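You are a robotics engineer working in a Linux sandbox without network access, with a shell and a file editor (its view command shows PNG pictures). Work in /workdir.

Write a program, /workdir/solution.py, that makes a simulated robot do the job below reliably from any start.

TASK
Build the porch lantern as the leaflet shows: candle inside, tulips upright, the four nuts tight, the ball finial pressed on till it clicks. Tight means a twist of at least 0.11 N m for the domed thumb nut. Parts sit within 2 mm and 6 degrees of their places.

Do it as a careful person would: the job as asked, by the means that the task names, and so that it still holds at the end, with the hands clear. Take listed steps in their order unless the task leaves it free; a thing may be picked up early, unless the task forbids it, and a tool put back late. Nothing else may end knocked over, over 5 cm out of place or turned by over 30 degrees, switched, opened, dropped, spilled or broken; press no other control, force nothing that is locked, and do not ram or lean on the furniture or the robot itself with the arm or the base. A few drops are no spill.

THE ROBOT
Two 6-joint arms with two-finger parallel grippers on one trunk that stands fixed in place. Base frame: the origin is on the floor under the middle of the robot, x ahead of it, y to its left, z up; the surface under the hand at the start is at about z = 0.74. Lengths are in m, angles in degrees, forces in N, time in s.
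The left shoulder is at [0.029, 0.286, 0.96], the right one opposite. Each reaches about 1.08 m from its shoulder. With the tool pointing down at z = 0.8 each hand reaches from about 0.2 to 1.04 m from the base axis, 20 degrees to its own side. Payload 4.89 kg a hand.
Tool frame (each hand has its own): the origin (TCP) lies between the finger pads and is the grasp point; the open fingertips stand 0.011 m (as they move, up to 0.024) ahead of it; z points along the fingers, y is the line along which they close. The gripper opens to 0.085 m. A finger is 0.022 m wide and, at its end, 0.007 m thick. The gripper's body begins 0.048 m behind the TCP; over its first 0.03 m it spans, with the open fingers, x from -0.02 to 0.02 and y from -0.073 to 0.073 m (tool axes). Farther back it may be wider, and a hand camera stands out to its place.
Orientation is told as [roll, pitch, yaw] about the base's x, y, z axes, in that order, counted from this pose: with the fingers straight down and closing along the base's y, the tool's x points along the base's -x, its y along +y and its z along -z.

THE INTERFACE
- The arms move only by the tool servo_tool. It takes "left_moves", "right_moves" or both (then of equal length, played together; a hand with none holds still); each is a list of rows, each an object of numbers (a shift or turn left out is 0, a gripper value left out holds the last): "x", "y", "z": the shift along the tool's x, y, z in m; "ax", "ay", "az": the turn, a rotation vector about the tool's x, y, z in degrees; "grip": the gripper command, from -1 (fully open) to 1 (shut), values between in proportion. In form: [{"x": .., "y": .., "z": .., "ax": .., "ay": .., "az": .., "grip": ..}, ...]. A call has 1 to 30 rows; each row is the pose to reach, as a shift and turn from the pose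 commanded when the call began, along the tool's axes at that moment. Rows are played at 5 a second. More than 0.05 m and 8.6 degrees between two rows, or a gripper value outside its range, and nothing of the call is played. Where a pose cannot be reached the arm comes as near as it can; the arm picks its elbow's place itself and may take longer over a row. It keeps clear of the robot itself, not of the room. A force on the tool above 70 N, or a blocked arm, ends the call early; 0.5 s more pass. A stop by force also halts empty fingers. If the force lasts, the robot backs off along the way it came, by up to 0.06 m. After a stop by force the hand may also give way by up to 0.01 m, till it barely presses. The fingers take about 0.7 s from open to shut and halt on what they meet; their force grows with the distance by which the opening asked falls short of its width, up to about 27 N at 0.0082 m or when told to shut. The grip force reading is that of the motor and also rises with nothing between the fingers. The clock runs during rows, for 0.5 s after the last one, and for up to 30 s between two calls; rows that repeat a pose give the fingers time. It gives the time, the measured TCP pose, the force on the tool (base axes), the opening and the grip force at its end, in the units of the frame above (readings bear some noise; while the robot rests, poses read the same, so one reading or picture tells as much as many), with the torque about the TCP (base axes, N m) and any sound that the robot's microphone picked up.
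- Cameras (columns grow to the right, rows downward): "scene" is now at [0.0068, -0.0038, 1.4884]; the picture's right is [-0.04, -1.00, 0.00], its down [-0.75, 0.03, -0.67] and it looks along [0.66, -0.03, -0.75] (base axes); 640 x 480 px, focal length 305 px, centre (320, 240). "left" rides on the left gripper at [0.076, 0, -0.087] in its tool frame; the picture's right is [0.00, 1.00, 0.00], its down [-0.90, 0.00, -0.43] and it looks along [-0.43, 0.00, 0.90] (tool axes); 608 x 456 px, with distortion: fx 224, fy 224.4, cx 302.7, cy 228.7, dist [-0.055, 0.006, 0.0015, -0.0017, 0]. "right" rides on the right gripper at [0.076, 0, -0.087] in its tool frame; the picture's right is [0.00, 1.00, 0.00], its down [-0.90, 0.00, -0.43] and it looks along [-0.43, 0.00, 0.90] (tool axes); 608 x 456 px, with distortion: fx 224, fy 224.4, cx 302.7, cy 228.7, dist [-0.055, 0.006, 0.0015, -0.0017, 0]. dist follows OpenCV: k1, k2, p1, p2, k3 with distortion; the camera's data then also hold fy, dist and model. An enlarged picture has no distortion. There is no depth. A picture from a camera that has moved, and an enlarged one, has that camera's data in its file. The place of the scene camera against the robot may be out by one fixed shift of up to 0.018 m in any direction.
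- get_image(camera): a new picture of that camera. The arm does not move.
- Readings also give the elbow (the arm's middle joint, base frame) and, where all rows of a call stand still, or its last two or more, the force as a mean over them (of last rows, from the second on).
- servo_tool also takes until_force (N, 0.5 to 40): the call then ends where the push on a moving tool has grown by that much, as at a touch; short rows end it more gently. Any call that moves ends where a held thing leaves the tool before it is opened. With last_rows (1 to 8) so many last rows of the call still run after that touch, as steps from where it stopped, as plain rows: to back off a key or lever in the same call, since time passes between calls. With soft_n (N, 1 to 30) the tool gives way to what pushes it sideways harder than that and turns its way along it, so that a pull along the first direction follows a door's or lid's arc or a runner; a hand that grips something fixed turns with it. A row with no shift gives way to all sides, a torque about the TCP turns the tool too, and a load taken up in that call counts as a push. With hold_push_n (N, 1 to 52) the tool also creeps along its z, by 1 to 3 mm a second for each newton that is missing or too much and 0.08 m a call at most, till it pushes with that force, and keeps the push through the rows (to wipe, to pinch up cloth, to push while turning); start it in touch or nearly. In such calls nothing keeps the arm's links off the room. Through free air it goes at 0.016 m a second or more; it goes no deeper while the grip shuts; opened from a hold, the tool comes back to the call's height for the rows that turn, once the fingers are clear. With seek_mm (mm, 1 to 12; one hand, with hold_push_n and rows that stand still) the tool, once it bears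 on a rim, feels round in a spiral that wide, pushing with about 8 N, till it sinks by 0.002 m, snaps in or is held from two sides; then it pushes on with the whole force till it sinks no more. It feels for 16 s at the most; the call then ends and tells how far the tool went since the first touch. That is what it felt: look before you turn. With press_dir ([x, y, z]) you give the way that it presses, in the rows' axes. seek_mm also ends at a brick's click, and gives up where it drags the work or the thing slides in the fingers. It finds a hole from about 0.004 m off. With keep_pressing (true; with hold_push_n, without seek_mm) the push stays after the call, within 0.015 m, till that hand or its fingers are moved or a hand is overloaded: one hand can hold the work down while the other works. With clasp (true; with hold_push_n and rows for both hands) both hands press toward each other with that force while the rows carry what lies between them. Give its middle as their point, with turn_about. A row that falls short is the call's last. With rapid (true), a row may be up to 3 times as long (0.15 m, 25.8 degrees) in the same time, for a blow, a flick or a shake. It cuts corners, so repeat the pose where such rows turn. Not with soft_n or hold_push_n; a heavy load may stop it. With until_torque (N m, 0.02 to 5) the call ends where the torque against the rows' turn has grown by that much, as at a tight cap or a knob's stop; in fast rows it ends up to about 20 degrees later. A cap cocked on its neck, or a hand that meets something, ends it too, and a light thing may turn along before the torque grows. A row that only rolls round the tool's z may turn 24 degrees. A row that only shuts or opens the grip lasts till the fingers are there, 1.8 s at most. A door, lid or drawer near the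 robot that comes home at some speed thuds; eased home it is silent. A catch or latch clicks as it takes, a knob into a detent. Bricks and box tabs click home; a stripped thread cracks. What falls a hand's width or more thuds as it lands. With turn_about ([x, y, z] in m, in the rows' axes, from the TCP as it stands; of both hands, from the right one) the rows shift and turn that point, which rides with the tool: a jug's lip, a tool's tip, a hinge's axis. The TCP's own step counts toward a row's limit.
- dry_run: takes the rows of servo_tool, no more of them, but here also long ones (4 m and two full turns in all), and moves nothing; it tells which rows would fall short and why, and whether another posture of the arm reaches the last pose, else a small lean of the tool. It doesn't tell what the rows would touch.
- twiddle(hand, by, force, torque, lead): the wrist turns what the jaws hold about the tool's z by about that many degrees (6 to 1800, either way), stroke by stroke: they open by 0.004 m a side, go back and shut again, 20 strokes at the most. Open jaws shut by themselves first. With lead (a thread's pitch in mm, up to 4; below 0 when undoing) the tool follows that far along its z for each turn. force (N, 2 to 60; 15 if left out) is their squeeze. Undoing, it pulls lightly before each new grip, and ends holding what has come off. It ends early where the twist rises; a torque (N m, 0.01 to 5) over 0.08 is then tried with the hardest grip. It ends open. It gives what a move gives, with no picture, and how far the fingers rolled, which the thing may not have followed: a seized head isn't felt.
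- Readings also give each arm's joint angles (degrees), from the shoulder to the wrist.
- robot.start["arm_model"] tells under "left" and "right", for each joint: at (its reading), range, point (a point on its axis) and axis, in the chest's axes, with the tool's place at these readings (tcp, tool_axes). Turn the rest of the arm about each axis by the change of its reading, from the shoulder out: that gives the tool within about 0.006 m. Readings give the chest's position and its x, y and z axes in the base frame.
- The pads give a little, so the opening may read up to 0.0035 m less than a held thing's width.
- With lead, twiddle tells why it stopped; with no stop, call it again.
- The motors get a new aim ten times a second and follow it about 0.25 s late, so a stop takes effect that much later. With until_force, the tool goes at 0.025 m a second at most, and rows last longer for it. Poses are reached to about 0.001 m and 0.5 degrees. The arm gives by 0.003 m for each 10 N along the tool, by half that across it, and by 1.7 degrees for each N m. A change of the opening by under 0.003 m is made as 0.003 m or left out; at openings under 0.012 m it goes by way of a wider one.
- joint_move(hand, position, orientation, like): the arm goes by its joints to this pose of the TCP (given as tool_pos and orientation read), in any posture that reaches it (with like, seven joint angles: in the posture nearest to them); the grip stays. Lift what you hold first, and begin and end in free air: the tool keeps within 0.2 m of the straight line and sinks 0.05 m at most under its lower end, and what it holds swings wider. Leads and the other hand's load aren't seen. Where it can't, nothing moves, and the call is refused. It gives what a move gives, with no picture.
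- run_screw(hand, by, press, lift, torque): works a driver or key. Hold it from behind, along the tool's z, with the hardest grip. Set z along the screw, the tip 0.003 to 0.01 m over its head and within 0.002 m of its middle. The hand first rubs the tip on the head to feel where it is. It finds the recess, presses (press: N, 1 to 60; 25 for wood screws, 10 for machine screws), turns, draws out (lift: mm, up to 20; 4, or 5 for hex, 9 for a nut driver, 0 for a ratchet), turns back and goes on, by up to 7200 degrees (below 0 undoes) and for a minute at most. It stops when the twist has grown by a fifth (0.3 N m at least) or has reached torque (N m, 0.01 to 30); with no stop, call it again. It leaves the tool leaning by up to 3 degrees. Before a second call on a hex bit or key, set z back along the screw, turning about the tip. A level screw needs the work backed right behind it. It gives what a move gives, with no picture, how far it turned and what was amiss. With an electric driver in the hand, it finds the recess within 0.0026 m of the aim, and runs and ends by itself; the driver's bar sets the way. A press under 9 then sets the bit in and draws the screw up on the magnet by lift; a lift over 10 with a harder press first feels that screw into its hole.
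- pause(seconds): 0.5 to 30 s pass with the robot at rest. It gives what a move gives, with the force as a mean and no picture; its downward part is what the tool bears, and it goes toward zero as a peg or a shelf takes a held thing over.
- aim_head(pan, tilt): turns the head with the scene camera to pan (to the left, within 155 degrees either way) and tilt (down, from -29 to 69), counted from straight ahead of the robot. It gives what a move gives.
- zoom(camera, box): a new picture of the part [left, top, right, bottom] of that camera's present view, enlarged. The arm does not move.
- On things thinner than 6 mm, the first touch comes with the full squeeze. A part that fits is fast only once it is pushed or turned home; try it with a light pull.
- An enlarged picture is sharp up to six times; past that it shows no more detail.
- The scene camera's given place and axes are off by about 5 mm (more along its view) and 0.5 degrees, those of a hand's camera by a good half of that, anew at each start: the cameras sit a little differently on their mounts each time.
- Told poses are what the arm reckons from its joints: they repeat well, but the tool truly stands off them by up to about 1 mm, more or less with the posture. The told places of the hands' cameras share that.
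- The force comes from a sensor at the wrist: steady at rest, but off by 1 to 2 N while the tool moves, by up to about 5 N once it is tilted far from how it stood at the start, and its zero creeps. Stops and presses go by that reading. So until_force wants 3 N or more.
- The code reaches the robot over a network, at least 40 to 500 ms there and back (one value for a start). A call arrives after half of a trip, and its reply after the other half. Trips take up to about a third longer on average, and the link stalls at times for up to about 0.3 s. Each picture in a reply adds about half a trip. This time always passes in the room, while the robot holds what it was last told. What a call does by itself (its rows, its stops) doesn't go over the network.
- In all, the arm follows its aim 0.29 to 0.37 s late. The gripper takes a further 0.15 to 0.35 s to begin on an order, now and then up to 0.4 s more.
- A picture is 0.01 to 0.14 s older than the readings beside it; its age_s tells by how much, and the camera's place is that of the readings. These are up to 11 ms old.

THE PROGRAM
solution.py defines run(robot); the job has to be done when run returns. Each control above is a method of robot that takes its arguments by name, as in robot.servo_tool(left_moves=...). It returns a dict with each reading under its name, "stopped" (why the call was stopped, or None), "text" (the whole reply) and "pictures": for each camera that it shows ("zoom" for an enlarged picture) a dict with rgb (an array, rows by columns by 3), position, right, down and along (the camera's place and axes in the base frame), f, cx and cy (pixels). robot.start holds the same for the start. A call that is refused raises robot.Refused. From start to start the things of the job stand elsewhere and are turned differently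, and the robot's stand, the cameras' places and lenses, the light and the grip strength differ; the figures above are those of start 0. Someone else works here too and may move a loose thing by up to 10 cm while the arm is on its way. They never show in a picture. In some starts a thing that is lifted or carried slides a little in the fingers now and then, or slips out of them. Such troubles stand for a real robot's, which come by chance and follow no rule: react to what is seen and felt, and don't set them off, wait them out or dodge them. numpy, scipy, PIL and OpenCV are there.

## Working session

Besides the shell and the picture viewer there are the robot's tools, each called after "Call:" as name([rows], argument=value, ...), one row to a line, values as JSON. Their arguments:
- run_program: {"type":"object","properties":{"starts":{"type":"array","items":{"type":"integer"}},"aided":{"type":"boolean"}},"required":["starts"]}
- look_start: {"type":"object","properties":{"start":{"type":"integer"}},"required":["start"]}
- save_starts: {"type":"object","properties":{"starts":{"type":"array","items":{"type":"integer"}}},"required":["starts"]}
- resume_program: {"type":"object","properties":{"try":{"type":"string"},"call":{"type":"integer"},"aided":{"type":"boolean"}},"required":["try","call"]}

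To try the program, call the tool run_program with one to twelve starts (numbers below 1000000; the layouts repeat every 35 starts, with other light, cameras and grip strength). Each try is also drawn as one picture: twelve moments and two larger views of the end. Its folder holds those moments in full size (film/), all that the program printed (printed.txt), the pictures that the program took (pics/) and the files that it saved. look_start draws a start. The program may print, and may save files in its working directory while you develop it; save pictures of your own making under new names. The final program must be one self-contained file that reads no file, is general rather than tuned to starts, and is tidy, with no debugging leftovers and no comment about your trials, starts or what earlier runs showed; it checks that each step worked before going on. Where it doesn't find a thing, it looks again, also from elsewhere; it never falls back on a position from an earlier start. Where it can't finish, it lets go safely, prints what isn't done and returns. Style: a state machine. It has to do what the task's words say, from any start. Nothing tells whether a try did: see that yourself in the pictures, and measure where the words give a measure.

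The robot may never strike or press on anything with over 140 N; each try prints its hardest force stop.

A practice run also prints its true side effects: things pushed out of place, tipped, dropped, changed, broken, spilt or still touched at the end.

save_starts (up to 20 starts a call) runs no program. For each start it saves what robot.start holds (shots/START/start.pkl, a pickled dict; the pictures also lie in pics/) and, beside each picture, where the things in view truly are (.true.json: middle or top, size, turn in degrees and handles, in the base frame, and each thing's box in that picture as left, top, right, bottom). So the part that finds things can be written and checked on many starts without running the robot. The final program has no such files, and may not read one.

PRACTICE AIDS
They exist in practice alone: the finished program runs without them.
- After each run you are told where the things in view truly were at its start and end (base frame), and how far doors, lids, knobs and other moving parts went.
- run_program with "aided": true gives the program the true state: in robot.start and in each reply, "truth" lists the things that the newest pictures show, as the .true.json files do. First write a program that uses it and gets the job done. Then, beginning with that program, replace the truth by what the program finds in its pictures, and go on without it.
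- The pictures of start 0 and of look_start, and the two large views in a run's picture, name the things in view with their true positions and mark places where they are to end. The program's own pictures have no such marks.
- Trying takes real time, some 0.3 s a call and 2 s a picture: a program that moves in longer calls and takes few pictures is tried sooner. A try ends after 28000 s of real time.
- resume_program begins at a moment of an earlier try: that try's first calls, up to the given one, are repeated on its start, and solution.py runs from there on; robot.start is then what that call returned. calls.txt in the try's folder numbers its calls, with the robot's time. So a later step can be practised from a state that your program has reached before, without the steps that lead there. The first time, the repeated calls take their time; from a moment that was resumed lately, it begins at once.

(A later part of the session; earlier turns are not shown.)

```bash
cd /workdir; cat src/e_bench.py
```

```text
# ---------------------------------------------------------------- what stands where

TABLE_GUESS = 741.0
KIT = {FRAME: 1, PANEL: 4, POST: 4, ROOF: 1, CANDLE: 1, HOLDER: 1, FINIAL: 1, NUT: 4}
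SMALL = (NUT, FINIAL)
STANDS = {POST: POST_PEG, PANEL: PANEL_RACK, FRAME: FRAME_RESTS}
SURE, PLAUSIBLE = 0.6, 0.42     # merits of a fit

# Seen from the mat: the table, the walls on the left and behind, and the cabinet on the left wall.
TABLE_FRONT = -200.0
ROOM = [box((TABLE_FRONT - 30, 600), (-900, 720), (-60, -MAT_THICKNESS)), box((-1200, 600), (715, 900), (-60, 1200)),
        box((570, 700), (-1200, 900), (-60, 1200)), box((-860, -435), (562, 720), (240, 560))]
UNSEEN = box((-220, 220), (-450, 450), (0, ROD_TOP + 10))


@dataclass(eq=False)
class Thing:
    shape: Shape
    T: np.ndarray

    @property
    def middle(self):
        return apply(self.T, self.shape.middle)

    @property
    def tilt(self):
        return angle_between(self.T[:3, 2], Z)

    @property
    def heading(self):
        """Which way it is tilted."""
        return math.degrees(math.atan2(self.T[1, 2], self.T[0, 2]))

    @property
    def bottom(self):
        return float(apply(self.T, self.shape.corners)[:, 2].min())

    @property
    def top(self):
        return float(apply(self.T, self.shape.corners)[:, 2].max())


def resting(shape, tilt, heading, spin=0.0, lift=0.0):
    """The part tipped by `tilt` toward `heading`, with its middle over the origin and its bottom at `lift`."""
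    axes = turn(Z, heading) @ turn(Y, tilt) @ turn(Z, spin)
    T = pose(-axes @ shape.middle, axes)
    return shifted(T, (lift - Thing(shape, T).bottom) * Z)


LYING = {FINIAL: 83.5, ROOF: 131.0}


def stances(shape, fallen):
    """The ways in which a part may rest: as laid out or, after a fall, also lying or leaning on something."""
    lying = LYING.get(shape, 90.0)
    if shape in SMALL:
        return [resting(shape, lying, h) for h in range(0, 360, 20)] + [resting(shape, 0, 0)]
    period, step = min(shape.spin, 180 if shape is PANEL else 90), 15 if shape is POST else 5
    lifts = (0, 12) if shape is FRAME else (0,)
    out = [resting(shape, 0, h, lift=lift) for h in range(0, max(period, 1), step) for lift in lifts]
    if fallen and shape in (POST, PANEL):
        out += [resting(shape, tilt, h, 90 * (shape is PANEL)) for tilt in (90, 80, 70, 58, 45, 30, 15)
                for h in range(0, 180 if tilt == 90 else 360, 6)]
    elif fallen and shape is FRAME:
        out += [resting(shape, tilt, h, spin) for tilt in (9, 20) for h in range(0, 360, 45) for spin in range(0, 90, 6)]
    elif fallen:
        out += [resting(shape, lying, h) for h in range(0, 360, 15)]
        out += [resting(shape, 22, h, spin) for h in range(0, 360, 45) for spin in range(0, max(shape.spin, 1), 15)]
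        out += [resting(shape, 180, 0)] * (shape is HOLDER)
    return out


def grid(xs, ys, step):
    return np.mgrid[xs[0]:xs[1] + 1:step, ys[0]:ys[1] + 1:step, 0:1].reshape(3, -1).T.astype(float)


def end_over_end(shape, T):
    """The pose turned upside down about the part's middle; a post looks the same after it."""
    R = turn(unit(X + Y), 180)
    return T @ pose(shape.middle - R @ shape.middle, R)


def look_alikes(shape, T):
    """Other poses that a rough search can't tell from this one."""
    if shape is POST:
        return [T @ level(0, 0, 0, a) for a in (90, 180, 270)]
    return [end_over_end(shape, T)] if shape in (NUT, HOLDER) and Thing(shape, T).tilt > 40 else []


def best_of(fits):
    return max(fits, key=lambda f: f.merit, default=Fit(None))


def step_for(shape):
    """How finely a search has to comb the bench for a part."""
    return 3 if shape in SMALL or shape in (POST, PANEL) else 5


def unspun(shape, T):
    """A round part's pose with its y axis level."""
    if shape.spin or abs(T[2, 2]) > 0.9999:
        return T
    across = unit(np.cross(Z, T[:3, 2]))
    return pose(T[:3, 3], np.column_stack([np.cross(across, T[:3, 2]), across, T[:3, 2]]))


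class Bench:
    def __init__(self):
        self.mat = None
        self.leaflet = None
        self.fixtures = []
        self.base = None
        self.fitted = []        # Things with their poses in the base's frame
        self.loose = []
        self.lost = []          # Things that are no longer where they were last seen
        self.surveyed = False

    def on_mat(self, points, margin=0.0):
        return (np.abs(apply(inverse(self.mat), points)[..., :2]) < np.array(MAT_HALF) - margin).all(axis=-1)

    def floor(self, points, margin=0.0):
        return self.mat[2, 3] - MAT_THICKNESS * ~self.on_mat(points, margin)

    def on_floor(self, points):
        return np.c_[points[:, :2], self.floor(points)]

    def everywhere(self, step, beyond=80):
        x, y = np.array(MAT_HALF) + beyond
        return self.on_floor(apply(self.mat, grid((-x, x), (-y, y), step)))

    def around(self, point, radius, step):
        return self.on_floor(point + grid((-radius, radius), (-radius, radius), step))

    def on_table(self, points):
        return apply(inverse(self.mat), points)[..., 0] > TABLE_FRONT

    def on_ledges(self, places):
        """Those of the places that lie under the base's plate or the loose frame, raised to their tops."""
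        ledges = [(self.base, PLATE)] + [(t.T, FRAME_THICKNESS) for t in self.loose if t.shape is FRAME]
        under = lambda T: np.abs(apply(inverse(T), places)[:, :2]).max(axis=1) < 67
        return np.concatenate([places[under(T)] * (1, 1, 0) + (T[2, 3] + height) * Z for T, height in ledges])

    def lantern(self):
        """The base with all that is on it, as one shape."""
        shape = Shape("base", "wood", 90)
        shape.add(BASE, np.eye(4))
        shape.filling = BASE.filling
        for thing in self.fitted:
            shape.add(thing.shape, thing.T)
        return shape

    def lantern_parts(self):
        if self.base is None:
            return []
        return [(BASE.solids, self.base)] + [(t.shape.solids, self.base @ t.T) for t in self.fitted]

    def surroundings(self, without=None):
        """Everything off the lantern, but for the bench's top."""
        leaflet = [] if self.leaflet is None else [(LEAFLET.solids, self.leaflet)]
        return self.fixtures + leaflet + [(t.shape.solids, t.T) for t in self.loose if t is not without]

    def things(self, without=None):
        return self.surroundings(without) + self.lantern_parts()

    def room(self):
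        """The mat, the table, the walls and the robot's plinth; before the survey also all the space that the kit may take."""
        return [(MAT.solids + ROOM + ([] if self.surveyed else [UNSEEN]), self.mat), (PLINTH, np.eye(4))]

    def screens(self, without=None):
        return [(solids, T, 0.5) for solids, T in self.things(without)]

    def skyline(self):
        """The height that nothing of the kit reaches over."""
        return max([self.base[2, 3] + ROD_TOP] + [Thing(t.shape, self.base @ t.T).top for t in self.fitted])

    def crowded(self):
        """The small parts that lie close to the lantern."""
        return [thing for thing in self.loose if thing.shape in SMALL
                and BASE.solids[0].distance(apply(inverse(self.base), thing.middle[None]))[0] < 55]

    def room_at(self, spots, thing, edges=True):
        """How far spots are from all other things and, if asked, from the mat's and the table's edges."""
        spots, room = self.on_floor(spots), np.full(len(spots), 200.0)
        for solids, T in self.things(thing):
            for solid, height in itertools.product(solids, (5, 40)):
                room = np.minimum(room, solid.distance(apply(inverse(T), spots + height * Z)))
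        local = apply(inverse(self.mat), spots)[:, :2]
        brink = np.minimum(np.abs((np.abs(local) - MAT_HALF).max(axis=1)), local[:, 0] - TABLE_FRONT)
        return np.minimum(room, brink) if edges else room

    def free_spots(self, thing):
        """Spots on the mat with room round them, the handiest first."""
        spots = self.everywhere(15, -30 - thing.shape.radius / 2)
        room = self.room_at(spots, thing, False) - thing.shape.radius
        worth = np.minimum(room, 55) - 0.03 * np.linalg.norm(spots - thing.middle, axis=1)
        out = []
        while len(out) < 8 and worth.max() > 0:
            out.append(spots[np.argmax(worth)])
            worth[np.linalg.norm(spots - out[-1], axis=1) < 50] = -1
        return out

    def missing(self, shape):
        return KIT[shape] - sum(t.shape is shape for t in self.loose + self.fitted)

    def is_free(self, shape, T, without=None):
        middle = apply(T, shape.middle)
        if any(t.shape is shape and t is not without and norm(t.middle - middle) < shape.radius / 3 for t in self.loose):
            return False
        others = [(solids, P) for solids, P in self.things(without) if solids not in STANDS.values()]
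        return Bodies([(shape.solids, T)]).clearance(Bodies(others), 0, -3.5) > -3.5

    def is_resting(self, shape, T, fallen):
        thing = Thing(shape, T)
        if shape in SMALL and not (thing.tilt < 12 or abs(thing.tilt - 90) < 30):
            return False
        height, most = thing.bottom - self.floor(thing.middle), 16 if shape is FRAME else 11
        if fallen and Bodies([(shape.solids, T)]).clearance(Bodies(self.things()), 4) < 4:
            most = 28
        return self.on_table(thing.middle) and -4 - MAT_THICKNESS * (thing.tilt > 5) < height < most

    def rests(self, shape, T):
        """The poses near T in which a part rests squarely or leans off the mat's edge, each with its slack in tilt."""
        thing = Thing(shape, T)
        tilt = min((0.0, LYING.get(shape, 90.0), 180.0), key=lambda t: abs(t - thing.tilt))
        axes = swing(T[:3, 2], turn(Z, thing.heading) @ turn(Y, tilt) @ Z) @ T[:3, :3]
        if shape.spin and 0 < tilt < 180:
            axes = axes @ turn(Z, wrap(signed_angle(axes[:, 1], np.cross(Z, axes[:, 2]), axes[:, 2]), 90))

        def landed(axes, floor):
            P = pose(thing.middle - axes @ shape.middle, axes)
            return shifted(P, (floor - Thing(shape, P).bottom) * Z)

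        top, corners = self.mat[2, 3], apply(landed(axes, 0), shape.corners)
        feet, out = corners[corners[:, 2] < 1.5], []
        if self.on_mat(thing.middle, -4):
            out.append((landed(axes, top + 12 * (shape is FRAME and thing.bottom > top + 6)), 0.1))
        if not self.on_mat(feet, 3).any():
            out.append((landed(axes, top - MAT_THICKNESS), 0.1))
        local = apply(inverse(self.mat), thing.middle)
        side = int(np.argmax(np.abs(local[:2]) - MAT_HALF))
        outward = np.sign(local[side]) * self.mat[:3, side]
        beyond = (feet - self.mat[:3, 3]) @ outward - MAT_HALF[side]
        if beyond.min() < 10 and beyond.max() > max(MAT_THICKNESS, -0.4 * beyond.min()):
            lean = min(math.degrees(math.asin(MAT_THICKNESS / beyond.max())), 30.0)
            P = landed(turn(cross(Z, outward), lean) @ axes, top - MAT_THICKNESS)
            crown = (T - P)[:3, 2] * shape.middle[2] * (1, 1, 0)
            out += [(shifted(P, side * crown), 4.0) for side in ((0, 1, -1) if norm(crown) > 2 else (0,))]
        return out

    def refine(self, views, shape, T, known=None):
        """The best fit near a rough pose; resting on the bench is likelier than leaning on something else."""
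        others = self.screens(known)

        def rested(P, slack, reach):
            foot = shape.corners[np.argmin(apply(P, shape.corners)[:, 2])] if slack > 1 else None
            return fit(views, shape, P, (6, 6, 0.15, slack, slack, 10), reach, others, foot)

        def attempt(guess, reach):
            free = fit(views, shape, guess, (6, 6, 4, 3, 3, 6) if shape.radius > 55 else (6, 6, 5, 9, 9, 12), reach, others)
            corners = apply(free.T, shape.corners)
            free.score -= 0.1 if np.min(corners[:, 2] - self.floor(corners, 3)) > -2.5 else 0.3
            fits = [rested(*rest, reach) for P in (guess, free.T) for rest in self.rests(shape, P)]
            return best_of([free] + [f for f in fits if self.is_free(shape, f.T, known) or not self.is_free(shape, free.T, known)])

        best = attempt(T, 3.0)
        if best.merit > 0.25:
            best = best_of([best] + [attempt(P, 1.0 if shape is POST else 3.0) for P in look_alikes(shape, best.T)])
        best.T = unspun(shape, best.T)
        return best

    def sightings(self, views, shape, places, step, wanted, fallen):
        """Fits of a shape that could be real parts and aren't known yet, the best first."""
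        screens, places = self.screens(), places[self.on_table(places)]
        if fallen:
            places = np.concatenate([places, self.on_ledges(places)])
        for solids, T in self.things():
            for solid in solids if solids not in STANDS.values() else ():
                places = places[solid.distance(apply(inverse(T), places + (24 if fallen else 8) * Z)) > -1]
        rough = scan(views, shape, stances(shape, fallen), places, step, 3 * wanted + 4 + 5 * fallen, screens)
        fits = [fit(views, shape, T, (6, 6, 3, 1, 1, 8), step + 1.0, screens) for T in rough]
        fits = [f for f in sorted(fits, key=lambda f: -f.merit) if f.merit > 0.2 and self.is_free(shape, f.T)]
        good = []
        for first in fits:
            near = [f for f in good if norm(apply(f.T, shape.middle) - apply(first.T, shape.middle)) < 9]
            if len(good) < 2 * wanted + 2 and len(near) < 2 and all(gap(f.T, first.T)[1] > 20 for f in near):
                good.append(self.refine(views, shape, first.T))
        good = [f for f in good if f.merit > PLAUSIBLE and self.is_resting(shape, f.T, fallen)]
        return sorted(good, key=lambda f: -f.merit)

    def search(self, views, shape, places, fallen=False, least=PLAUSIBLE):
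        """Adds the missing parts of a shape that the views show with at least some merit."""
        wanted = self.missing(shape)
        for best in self.sightings(views, shape, places, step_for(shape), wanted, fallen) if wanted and views else ():
            if self.missing(shape) and best.merit > least and self.is_free(shape, best.T) \
                    and not self.is_other_kind(views, shape, best):
                thing = self.add(shape, best.T)
                note("found a", shape.name, thing.middle.round(1), "tilt", thing.tilt, "merit", best.merit)
                keep(views if fallen else [], [(shape, best.T)], self.screens(thing))

    def add(self, shape, T):
        thing = Thing(shape, T)
        self.loose.append(thing)
        if not self.surveyed and shape in STANDS:
            self.fixtures.append((STANDS[shape], T))
        return thing

    def lose(self, thing):
        if thing in self.loose:
            self.loose.remove(thing)
        self.lost.append(thing)

    def verify(self, views):
        """Finds the lantern anew, and gives up the places of loose parts that the views don't bear out."""
        for thing in list(self.loose):
            best = fit(views, thing.shape, thing.T, (3, 3, 0.5, 1, 1, 5), 4.0, self.screens(thing))
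            note("verify", thing.shape.name, thing.middle, best.score, best.colour, best.count)
            if best.count >= 25 and best.merit < PLAUSIBLE:
                log(f"the {thing.shape.name} is gone from {thing.middle.round()}")
                self.lose(thing)
            elif best.count >= 25 and gap(best.T, thing.T)[0] > 2:
                thing.T = best.T
        if any(view.inside(view.project(apply(self.base, (0, 0, PLATE)))[0], 60) for view in views):
            best = self.fit_lantern(views, 6.0)
            found = best.T if best.score > 0.5 else self.search_base(views, self.around(self.base[:3, 3], 130, 6), 6)
            if found is not None:
                self.place_base(found)

    def fit_lantern(self, views, reach, cover=()):
        screens = [(solids, T, 0.5) for solids, T in self.surroundings()] + list(cover)
        lantern = self.lantern()
        best = fit(views, lantern, self.base, (reach, reach, 0.1, 0.02, 0.02, reach), reach, screens)
        note("lantern", desc(inverse(self.base) @ best.T), best.score, best.colour, best.count)
        keep(views, [(lantern, best.T)], screens)
        return best

    def place_base(self, T, point=np.zeros(3)):
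        """Takes over a fit of the lantern, made level without shifting the given point of it sideways."""
        base = level(0, 0, self.mat[2, 3], yaw_of(self.base) + wrap(yaw_of(T) - yaw_of(self.base), 90))
        point = apply(base, point)
        self.base = shifted(base, (T[:3, 3] + swing(Z, T[:3, 2]) @ (point - base[:3, 3]) - point) * (1, 1, 0))

    def is_other_kind(self, views, shape, best):
        """Nuts and the finial are alike from afar."""
        other = {NUT: FINIAL, FINIAL: NUT}.get(shape)
        if other is None or not self.missing(other):
            return False
        rivals = self.sightings(views, other, self.around(apply(best.T, shape.middle), 10, 2), 2, 1, False)
        return best_of(rivals).merit > best.merit + 0.03

    def search_base(self, views, places, step):
        shape = self.lantern()
        rough = scan(views, shape, stances(shape, False), places, step, 6)
        best = best_of(fit(views, shape, T, (8, 8, 6, 0.1, 0.1, 5), step + 2.0) for T in rough)
        return best.T if best.merit > PLAUSIBLE else None

    def find_leaflet(self, views):
        turned = [level(70, 0, 0, yaw_of(self.mat) + yaw) for yaw in range(-24, 25, 4)]
        places = apply(self.mat, grid((80, 320), (-250, 250), 12) - MAT_THICKNESS * Z)
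        best = best_of(fit(views, LEAFLET, T, (30, 30, 8, 0.5, 0.5, 8), 20)
                       for T in scan(views, LEAFLET, turned, places, 12, 3))
        self.leaflet = best.T if best.score > 0.25 else None

    def refine_mat(self, views):
        """Corrects the head camera's rough idea of the mat, and of the leaflet with it."""
        turned = [level(0, 0, 0, yaw_of(self.mat) + yaw) for yaw in range(-4, 5, 2)]
        rough = scan(views, MAT, turned, self.mat[:3, 3] + grid((-70, 70), (-70, 70), 7), 7, 3)
        best = best_of(fit(views, MAT, T, (20, 20, 0.1, 0.01, 0.01, 3), 10) for T in rough + [self.mat])
        if best.merit < 0.25:
            raise Trouble("the mat's edges are not in sight")
        if self.leaflet is not None:
            self.leaflet = best.T @ inverse(self.mat) @ self.leaflet
        self.mat = best.T
```

```bash
cd /workdir; cat src/f_station.py src/g_plan.py
```

```text
# ---------------------------------------------------------------- looking round

def around(thing, margin):
    """Points that frame a part with a margin."""
    corners = apply(thing.T, thing.shape.corners)
    return corners + margin * unit(corners - thing.middle)


class Station:
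    """Both arms at the bench: they keep out of each other's way and keep track of what is there."""

    def __init__(self, robot):
        self.readings = dict(robot.start)
        self.arms = [Arm(robot, self.readings, side) for side in ("left", "right")]
        self.bench = Bench()
        self.first_picture = robot.start["pictures"]["scene"]

    def other(self, arm):
        return self.arms[1 - self.arms.index(arm)]

    def obstacles(self, arm, without=None):
        return Bodies(self.bench.things(without) + self.bench.room() + self.other(arm).parts(self.other(arm).T))

    def travel(self, arm, goal):
        if not arm.travel(goal, self.obstacles(arm)):
            raise Trouble(f"no clear way for the {arm.side} arm")

    def try_travel(self, arm, goal):
        """Goes to a pose if there is room at it and a clear way to it."""
        obstacles = self.obstacles(arm)
        return not arm.shuns(goal) and arm.fits([goal], obstacles, 14.0) and arm.travel(goal, obstacles)

    def unbar(self):
        for arm in self.arms:
            arm.barred.clear()

    def park(self, arm):
        """Puts a hand high at its own end of the mat."""
        if arm.home is None:
            room, (_, middle, top) = Bodies(self.bench.room()), self.bench.mat[:3, 3]
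            places = itertools.product((450, 400, 350, 300), (480, 560, 640), (330, 380))
            poses = (pose((x, middle + arm.sign * aside, top + height), upright(0)) for aside, x, height in places)
            arm.home = next((T for T in poses if arm.fits([T], room, 40.0)), arm.T)
        if gap(arm.T, arm.home)[0] > 10:
            self.travel(arm, arm.home)

    def employ(self, arm):
        self.park(self.other(arm))
        return arm

    def nearer_first(self, point):
        return sorted(self.arms, key=lambda arm: -arm.sign * point[1])

    def find_mat(self):
        """Roughly finds the mat and the leaflet with the head's camera."""
        picture, bench, head = self.first_picture, self.bench, self.arms[0]
        for pan, tilt in ((0, 50), (-15, 45), (15, 45), (0, 35), (0, 62), (0, 48)):
            view = View(picture)
            rough = scan([view], MAT, [level(0, 0, 0, yaw) for yaw in range(-15, 16, 3)],
                         grid((250, 900), (-300, 300), 12) + (TABLE_GUESS + MAT_THICKNESS) * Z, 12, 3)
            best = best_of(fit([view], MAT, T, (30, 30, 0.1, 0.01, 0.01, 5), 20) for T in rough)
            if best.merit > 0.25:
                bench.mat = best.T
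                bench.find_leaflet([view])
                return
            head.call("aim_head", pan=pan, tilt=tilt)
            picture = head.call("get_image", camera="scene")["pictures"]["scene"]
        raise Trouble("the mat is not in sight")

    def overhead(self, arm, spot, half=(205, 150), height=290.0, yaws=(0, 40, -40, 90, -90)):
        """A picture of a patch of the bench from above; None if the hand can't get there."""
        for lean, yaw in itertools.product((0, 15, 30), yaws):
            axes = arm.leaning(spot, upright(yaw_of(self.bench.mat) + yaw), lean)
            if self.try_travel(arm, pose(spot - axes @ (0.15 * height, 0, height), axes)):
                return arm.look(spot + rectangle(*half, 0) @ self.bench.mat[:3, :3].T)
        return None

    def find_base(self, arm):
        bench = self.bench
        for offset in ((0, 0), (-40, 90), (-40, -90), (-40, 220), (-40, -220)):
            view = self.overhead(arm, apply(bench.mat, (*offset, 0)), (230, 200), 330.0)
            if view:
                places = bench.around(apply(bench.mat, (*offset, 0)), 200, 6)
                found = bench.search_base([view], places, 6)
                if found is not None:
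                    bench.base = found
                    return view
        raise Trouble("the base is not in sight")

    def calibrate_camera(self, arm):
        """Measures how the camera sits on the hand, by looking at the base from all round."""
        bench = self.bench
        views = [self.find_base(self.employ(arm))]
        plate = apply(bench.base, (0, 0, 50))
        for yaw, tilt in ((0, 0), (-70, 25), (-140, 0), (-70, -20), (0, 25), (70, -20), (140, 0), (70, 25)):
            for share, lean, distance in itertools.product((1, 0), (0, 15, 30), (205, 250)):
                axes = arm.leaning(plate, upright(arm.sign * yaw) @ turn(Y, tilt * share), lean)
                if self.try_travel(arm, pose(plate - distance * axes[:, 2], axes)):
                    views.append(arm.look(apply(bench.base, BASE.corners * (1.25, 1.25, 1.05))))
                    break
        correction, base = calibrate(views, BASE, bench.base, arm.correction)
        if correction is None:
            raise Trouble(f"the {arm.side} camera could not be calibrated")
        arm.correction, arm.calibrated = correction, True
        note("calibrated", arm.side, desc(correction), desc(base))
        bench.base = level(*base[:3, 3], yaw_of(base))
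        bench.mat[2, 3] = bench.base[2, 3]

    def survey(self):
        """Finds the whole kit."""
        bench, views = self.bench, []
        for arm in self.arms:
            if not arm.calibrated:
                self.calibrate_camera(arm)
            for x, y in ((35, 95), (-25, 280)):
                views.append(self.overhead(self.employ(arm), apply(bench.mat, (x, arm.sign * y, 0)), (235, 150)))
        views = [view for view in views if view]
        bench.refine_mat(views)
        for shape in KIT:
            places = bench.everywhere(step_for(shape), -15 if shape in (FRAME, PANEL, POST) else 80)
            bench.search(views, shape, places)
        bench.surveyed = True

    def peer(self, arm, thing, unlike):
        """A close picture of a part, as free of cover as can be and from another side than the yaw `unlike`; or none."""
        points, screens, options = apply(thing.T, thing.shape.filling), self.bench.screens(thing), []
        for yaw, lean in itertools.product(range(-150, 151, 30), (0, 20)):
            axes = arm.leaning(thing.middle, upright(yaw_of(self.bench.mat) + yaw), lean)
            distance = (self.bench.skyline() + 45 - thing.middle[2]) / -axes[2, 2]
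            goal = pose(thing.middle - axes @ (-5, 0, distance), axes)
            eye = apply(goal @ arm.mount, np.zeros(3))
            worth = -6 * hidden_from(eye, points, screens).mean() + min(abs(wrap(yaw - unlike)), 80) / 80
            options.append((worth - lean / 30 - abs(wrap(yaw - unlike)) / 400 - abs(yaw) / 400, goal))
        for _, goal in sorted(options, key=lambda option: -option[0]):
            if self.try_travel(arm, goal):
                return [arm.look(around(thing, 25))]
        return []

    def overviews(self, spot, half, yaws):
        """Pictures of a patch of the bench with the hand turned different ways, by whichever arm gets there."""
        for arm in self.nearer_first(spot):
            spread = [np.array(self.bench.mat[:3, :3] @ turn(Z, yaw) @ X) * 40 for yaw in yaws]
            views = [self.overhead(self.employ(arm), spot + aside, (half, half), yaws=(yaw, yaw + 40, yaw - 40))
                     for yaw, aside in zip(yaws, spread)]
            if any(views):
                return [view for view in views if view]
        return []

    def measure(self, views, thing):
        """Finds a loose part's exact pose; the last view counts most, as the part may have moved since the others."""
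        best = self.bench.refine(views[-1:], thing.shape, thing.T, thing)
        if len(views) > 1 and best.merit > PLAUSIBLE:
            both = self.bench.refine(views, thing.shape, thing.T, thing)
            best = both if both.merit > best.merit - 0.15 else best
        note("measure", thing.shape.name, desc(best.T), best.score, best.colour, best.count)
        keep(views[-1:], [(thing.shape, best.T)], self.bench.screens(thing))
        if best.merit < PLAUSIBLE:
            self.bench.lose(thing)
            raise Trouble(f"the {thing.shape.name} is not where it was")
        thing.T = best.T

    def measure_held(self, arm, view=None):
        """Finds how the part sits between the fingers: about as it was taken, unless it has slid down in them."""
        shape, screens = arm.held.shape, self.bench.screens()
        view = view or arm.look(around(Thing(shape, arm.T @ arm.held.T), 14))
        expected, pivot, axes = view.tool @ arm.taken, inverse(arm.taken)[:3, 3], view.tool[:3, :3]
        firm = fit([view], shape, expected, (0.5, 0.6, 0.4, 0.4, min(0.8, 35 / shape.radius), 0.6), 2.0, screens, pivot, axes)
        slid = best_of(fit([view], shape, shifted(expected, -drop * Z), (1.2, 0.6, 3, 0.6, 4, 0.6), 3.0, screens, pivot, axes)
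                       for drop in range(-2, min(36, round(2 * shape.radius)), 4))
        best = slid if slid.merit > firm.merit + (0.06 if slid.T[2, 3] < firm.T[2, 3] else 0.2) else firm
        note("held", "SLID" if best is slid else "", desc(inverse(view.tool) @ best.T @ inverse(arm.taken)), best.score, best.colour, best.count, firm.merit, slid.merit)
        keep([view], [(shape, best.T)], screens)
        if best.merit < 0.3:
            raise Trouble(f"the {shape.name} is not in the hand as it was")
        arm.held.T = inverse(view.tool) @ best.T
        if best is slid and gap(best.T, expected)[0] > 2.5:
            arm.taken = arm.held.T

    def measure_both(self, arm, mouth):
        """Finds the held part and the lantern from the same standpoint; `mouth` is where they are to meet."""
        bench, held = self.bench, Thing(arm.held.shape, arm.T @ arm.held.T)
        views = [arm.look(np.r_[around(held, 12), apply(bench.base, mouth) + circle(20, 0)]),
                 arm.look(around(Thing(bench.lantern(), bench.base), 10))]
        self.measure_held(arm, views[0])
        best = bench.fit_lantern(views, 4.0, [(held.shape.solids, arm.T @ arm.held.T, 1.0)])
        if best.score < 0.45:
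            raise Trouble("the lantern is not where it was")
        bench.place_base(best.T, mouth)

    def find_lantern(self, arm, slot):
        """Brings the lantern's place up to date, after a part was put in a slot."""
        bench = self.bench
        view = arm.look(around(Thing(bench.lantern(), bench.base), 25))
        best = bench.fit_lantern([view], 5.0, [(slot.shape.solids, bench.base @ slot.T, 2.0)])
        if best.score < 0.45:
            best = Fit(bench.search_base([view], bench.around(bench.base[:3, 3], 60, 4), 4))
        if best.T is None:
            raise Trouble("the lantern is not where it was")
        bench.place_base(best.T, slot.T[:3, 3])
        return view

    def measure_fitted(self, arm, slot):
        """Fits a part that was let go at its place."""
        bench, shape, view = self.bench, slot.shape, self.find_lantern(arm, slot)
        others, seat = [(solids, T, 0.0) for solids, T in bench.lantern_parts()], bench.base @ slot.T
        seated = fit([view], shape, seat, (1, 1, 1, 1, 1, 2), 3.0, others)
        raised = best_of(fit([view], shape, shifted(seat, lift * Z), (2, 2, 3, 3, 3, 3), 3.0, others) for lift in (4, 8, 12, 16))
        best = raised if raised.merit > seated.merit + 0.1 else seated
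        note("fitted", shape.name, desc(inverse(seat) @ best.T), best.score, best.colour, best.count, seated.merit, raised.merit)
        keep([view], [(shape, best.T)], others)
        return best
# ---------------------------------------------------------------- grips and places

SEAT = PLATE - RECESS
POST_TOP = SEAT + POST_LENGTH
DECK = POST_TOP + FRAME_THICKNESS
BACK = 50.0         # the last, straight stretch of the way to a part


@dataclass(eq=False)
class Slot:
    shape: Shape
    T: np.ndarray       # the part's seat in the base's frame
    entry: float        # how far over its seat the part first meets the lantern
    sunk: float = 2.5   # a part that gets down to this height has found its place


def leaflet_order():
    """The steps of the leaflet; each is a list of places that may be filled in any order."""
    all_round = lambda shape, T, *depths: [Slot(shape, level(0, 0, 0, 90 * k) @ T, *depths) for k in range(4)]
    return [[Slot(HOLDER, level(0, 0, SEAT), RECESS, 1.6)],
            [Slot(CANDLE, level(0, 0, SEAT + 2.8), 15)],
            all_round(POST, level(50, 50, SEAT), ROD_TOP - SEAT, 1.6),
            all_round(PANEL, level(0, 50, PLATE), POST_TOP - PLATE),
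            [Slot(FRAME, level(0, 0, POST_TOP), ROD_TOP - POST_TOP)],
            all_round(NUT, level(50, 50, DECK), ROD_TOP - DECK, 7.5),
            [Slot(ROOF, level(0, 0, DECK - 8), 8, 3.5)],
            [Slot(FINIAL, level(0, 0, DECK - 8 + 53.2), 9.0, 7.0)]]


@dataclass
class Hold:
    """Where the fingers take a kind of part."""
    width: float
    gape: float         # the opening on the way in and out
    height: float       # where the fingers' middle line crosses the part's axis
    depth: float        # how far the fingertips reach past that point
    least_depth: float
    leans: tuple = (0, 15, 30)      # of the fingers to the part's axis, for fitting it; above 0 the camera is low
    aside: tuple = (0,)


HOLDS = {HOLDER: Hold(43.8, 60, 14, 8, 2), CANDLE: Hold(38, 54, 36, 14, 3, (0, 15)),
         POST: Hold(22.2, 36, 104, 20, 1.5, (0, 15, 30, -15, -30)),
         PANEL: Hold(5.2, 20, 100, 20, 8, (0, 15, 30, 45, -15, -30)),
         FRAME: Hold(35, 50, 10, 16, 5, (0,), (49.5, -49.5)), NUT: Hold(16.2, 27, 10, 7, 0.5, (0,)),
         ROOF: Hold(17.9, 32, 50, 9, 4), FINIAL: Hold(21, 32, 18.5, 9, 3.5)}


@dataclass
class Grip:
    T: np.ndarray       # the tool's pose in the part's frame
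    width: float
    gape: float


def grips(thing, floor, *leans):
    """Ways to take a part as it rests, with the fingertips just off the floor."""
    hold, round_grip = HOLDS[thing.shape], thing.shape.spin == 0 or thing.shape is ROOF
    spins = range(0, 360, 15 if round_grip and thing.tilt < 45 else 180 if thing.shape is PANEL else 90)
    out = []
    for lean, spin, aside in itertools.product(leans, spins, hold.aside):
        axes = upright(spin) @ turn(Y, -lean)
        across, closing, along = (thing.T[:3, :3] @ axes)[2]
        if along > -0.35 or abs(closing) > 0.45:
            continue
        height, cosine, sine = hold.height, np.cos(np.radians(lean)), abs(np.sin(np.radians(lean)))
        for _ in range(2):
            centre = turn(Z, spin) @ (0, aside, height)
            room = apply(thing.T, centre)[2] - floor - 1.0 - 11 * abs(across) - (hold.width / 2 + 7) * abs(closing)
            depth = min(hold.depth - (11 * sine if thing.shape is ROOF else 0), room / -along)
            if abs(lean) < 75 and thing.shape is not FRAME:
                height = max(hold.height, 1.0 + depth * cosine + 11 * sine)
        if depth >= hold.least_depth:
            out.append(Grip(pose(centre + (depth - fingertip(hold.width)) * axes[:, 2], axes), hold.width, hold.gape))
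    return out


def end_grips(thing, floor):
    """Ways to take a small lying part by its two ends."""
    out, length = [], 2 * thing.shape.middle[2]
    for (lean, aside), side in itertools.product(((0, 0), (20, 0), (-20, 0), (38, 0), (-38, 0), (0, 6), (0, -6)), (-90, 90)):
        axes = upright(thing.heading + side) @ turn(Y, -lean)
        depth = (thing.middle[2] - floor - 1.0 - 11 * abs(axes[2, 0])) / -axes[2, 2]
        T = pose(thing.middle + axes @ (aside, 0, depth - fingertip(length)), axes)
        if depth >= 2.0:
            out.append(Grip(inverse(thing.T) @ T, length, length + 13))
    return out


def nips(thing, floor):
    """Ways to catch a small lying part with the very ends of the fingers: too weak to carry it, enough to draw it along."""
    out, hold = [], HOLDS[thing.shape]
    for side, lean in itertools.product((0, 90, 180, 270), (0, 18, -18, 33, -33)):
        point, width = (thing.middle, 2 * thing.shape.middle[2]) if side % 180 else (apply(thing.T, hold.height * Z), hold.width)
        axes = upright(thing.heading + side) @ turn(Y, lean)
        corner = axes @ (-9.5 * np.sign(round(axes[2, 0], 3)), 0, fingertip(width))
        T = pose((*point[:2], floor + 1.0 + 1.5 * abs(axes[2, 0])) - corner, axes)
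        out.append(Grip(inverse(thing.T) @ T, width, width + 11))
    return out


def spun(shape, T, step=15):
    """All the poses that put a part in the same place."""
    return [T @ level(0, 0, 0, spin) for spin in range(0, 360, shape.spin or step)]


@dataclass
class Plan:
    arm: Arm
    thing: Thing
    grip: Grip
    goal: np.ndarray        # the part's pose when it is let go
    slot: Slot = None       # None if the part is only moved, to be taken anew
    worth: float = 0.0
    drawn: bool = False     # whether it stays on the bench all the way


class Planner:
    """Chooses the arm, the grip and the way to put a part, so that nothing is touched."""

    def __init__(self, station, thing):
        self.station, self.bench, self.thing, self.hold = station, station.bench, thing, HOLDS[thing.shape]
        things, room = self.bench.things(thing), self.bench.room()
        self.things, self.room = Bodies(things), Bodies(room)
        self.all = {arm: Bodies(things + room + station.other(arm).parts(station.other(arm).home)) for arm in station.arms}

    def ease(self, arm, grip, part, back=0.0):
        """How well a hand keeps clear at the part, on its way there and while it lifts the part; None if it doesn't."""
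        T, bottom = part @ grip.T, Thing(self.thing.shape, part).bottom
        hand = lambda P, sweep=None: Bodies(arm.hand(P, grip.gape), sweep)
        if hand(T).clearance(self.room, 0.3, 0.3) < 0.3 or hand(T).clearance(self.things, 1.0, 1.0) < 1.0:
            return None
        rise, raised = max(self.bench.skyline() + 16 - bottom, 30) * Z, shifted(T, 6 * Z)
        space = hand(raised, rise).clearance(self.things, 10.0, 2.0)
        if back and T[2, 2] > -0.999:
            space = hand(raised, -back * T[:3, 2]).clearance(self.things, space, 2.0)
            space = hand(moved(T, z=-back), rise).clearance(self.things, space, 2.0)
        if space < 2.0:
            return None
        for P in [T, shifted(T, rise), shifted(T, 0.35 * rise)] + [moved(T, z=-back)] * bool(back):
            links = arm.links(P)
            if links is None or arm.shuns(P) or Bodies(links + [(WRIST, P)]).clearance(self.all[arm], 16.0, 16.0) < 16.0:
                return None
        across = max(0.0, arm.sign * (self.bench.mat[1, 3] - T[1, 3]))
        return space - abs(arm.chain.solve(T)[0][5]) / 120 - norm((T[:3, 3] - arm.chain.points[0])[:2]) / 200 - across / 50

    def takes(self, arms, ways, *leans, at=None):
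        """Those of the ways to grip the part that are clear, with their worth, the best first."""
        thing, out, top = self.thing if at is None else Thing(self.thing.shape, at), [], self.bench.mat[2, 3]
        for floor in sorted(set(self.bench.floor(thing.middle + circle(25, 0, count=8)))) + [top + PLATE + 1]:
            if floor <= top or (not out and (thing.bottom > top + 14 or 10 < thing.tilt < 87)):
                for arm, grip in itertools.product(arms, ways(thing, floor, *leans)):
                    ease = self.ease(arm, grip, thing.T, BACK)
                    if ease is not None:
                        out.append((ease + (top - floor) / 8, arm, grip))
        return sorted(out, key=lambda take: -take[0])

    def puts(self, arm, grip, goals):
        """The part's goal poses that are clear for a grip, with their worth, the best first."""
        eases = [(self.ease(arm, grip, goal), goal) for goal in goals]
        return sorted((put for put in eases if put[0] is not None), key=lambda put: -put[0])

    def fitting(self, arms, slot, ways=grips):
        """A plan that takes the part straight to its slot."""
        if self.thing.tilt > 40:
            return None
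        best = None
        for lean in self.hold.leans:
            plans = []
            for ease, arm, grip in self.takes(arms, ways, lean):
                if len(plans) < 8 and (slot.shape.spin or all(plan.arm is not arm for plan in plans)):
                    for more, goal in self.puts(arm, grip, spun(slot.shape, self.bench.base @ slot.T))[:1]:
                        plans.append(Plan(arm, self.thing, grip, goal, slot, ease + more - abs(lean) / 3))
            best = max(filter(None, plans + [best]), key=lambda plan: plan.worth, default=None)
            if best and best.worth > 5:
                break
        return best

    def raising_leans(self):
        """The leans with which a lying part can be stood up, the best first."""
        return (-65, -72) if self.thing.shape is ROOF else (-55, -62, 40, -48, -68, 33)

    def setting_down(self, arm, grip, tilt):
        """A pose on a free spot of the mat in which a held part can be left, and taken again for its next move."""
        shape, arms = self.thing.shape, self.station.arms
        for spot in self.bench.free_spots(self.thing):
            rests = [shifted(resting(shape, tilt, heading), spot) for heading in range(0, 360, 30)]
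            for ease, goal in self.puts(arm, grip, rests):
                again = self.takes(arms, grips, self.raising_leans()[0] if tilt else 0, at=goal)
                if again and again[0][0] > 0:
                    return ease, goal
        return None

    def staging(self, arms):
        """A plan that stands the part up on a free spot or, where it is too cramped for that, moves it there."""
        lying = LYING.get(self.thing.shape, 90.0)
        if self.thing.tilt < 40:
            rounds = [((0, 15, -15, 30, -30), 0.0)]
        elif self.thing.tilt > 150 and self.thing.shape is HOLDER:
            rounds = [((135, -135, 125, -125, 145, -145), lying)]
        else:
            rounds = [((lean,), 0.0) for lean in self.raising_leans()]
            rounds += [((lean, -lean), lying) for lean in (90, 75, 105, 120)]
            rounds += [((), lying)] * (self.thing.shape in SMALL)
        for rank, (leans, tilt) in enumerate(rounds):
            for ease, arm, grip in self.takes(arms, grips if leans else end_grips, *leans)[:4]:
                put = self.setting_down(arm, grip, tilt)
                if put:
                    return Plan(arm, self.thing, grip, put[1], None, ease + put[0] - 100 - 3 * rank)
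        return None

    def drawing(self, arms):
        """A plan that draws a small lying part away from whatever keeps the fingers from getting round it."""
        thing, bench = self.thing, self.bench
        if thing.shape not in SMALL:
            return None
        shifts = np.concatenate([circle(distance, 0) for distance in (20, 35)])
        shifts = shifts[np.argsort(-bench.room_at(thing.middle + shifts, thing))][:10]
        body = lambda sweep: Bodies([(thing.shape.solids, thing.T)], sweep).clearance(self.things, 1.0)
        for shift, (ease, arm, grip) in itertools.product(shifts, self.takes(arms, nips)):
            goal, hand = shifted(thing.T, shift), Bodies(arm.hand(thing.T @ grip.T, grip.width), shift)
            level_way = np.ptp(bench.floor(thing.middle + np.outer(np.linspace(0, 1, 8), shift))) == 0
            if level_way and body(shift) > body(None) - 1 and hand.clearance(self.things, 0.5) >= 0.5 \
                    and hand.clearance(self.room, 0.2) >= 0.2 and self.puts(arm, grip, [goal]):
                return Plan(arm, thing, grip, goal, None, ease - 200, True)
        return None

    def plan(self, arms, slot=None):
        plan = (slot and self.fitting(arms, slot)) or self.staging(arms) or self.drawing(arms)
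        if plan is None and self.thing.shape is POST and self.thing.tilt > 60:
            self.thing.T = end_over_end(POST, self.thing.T)
            plan = self.staging(arms)
        return plan
```

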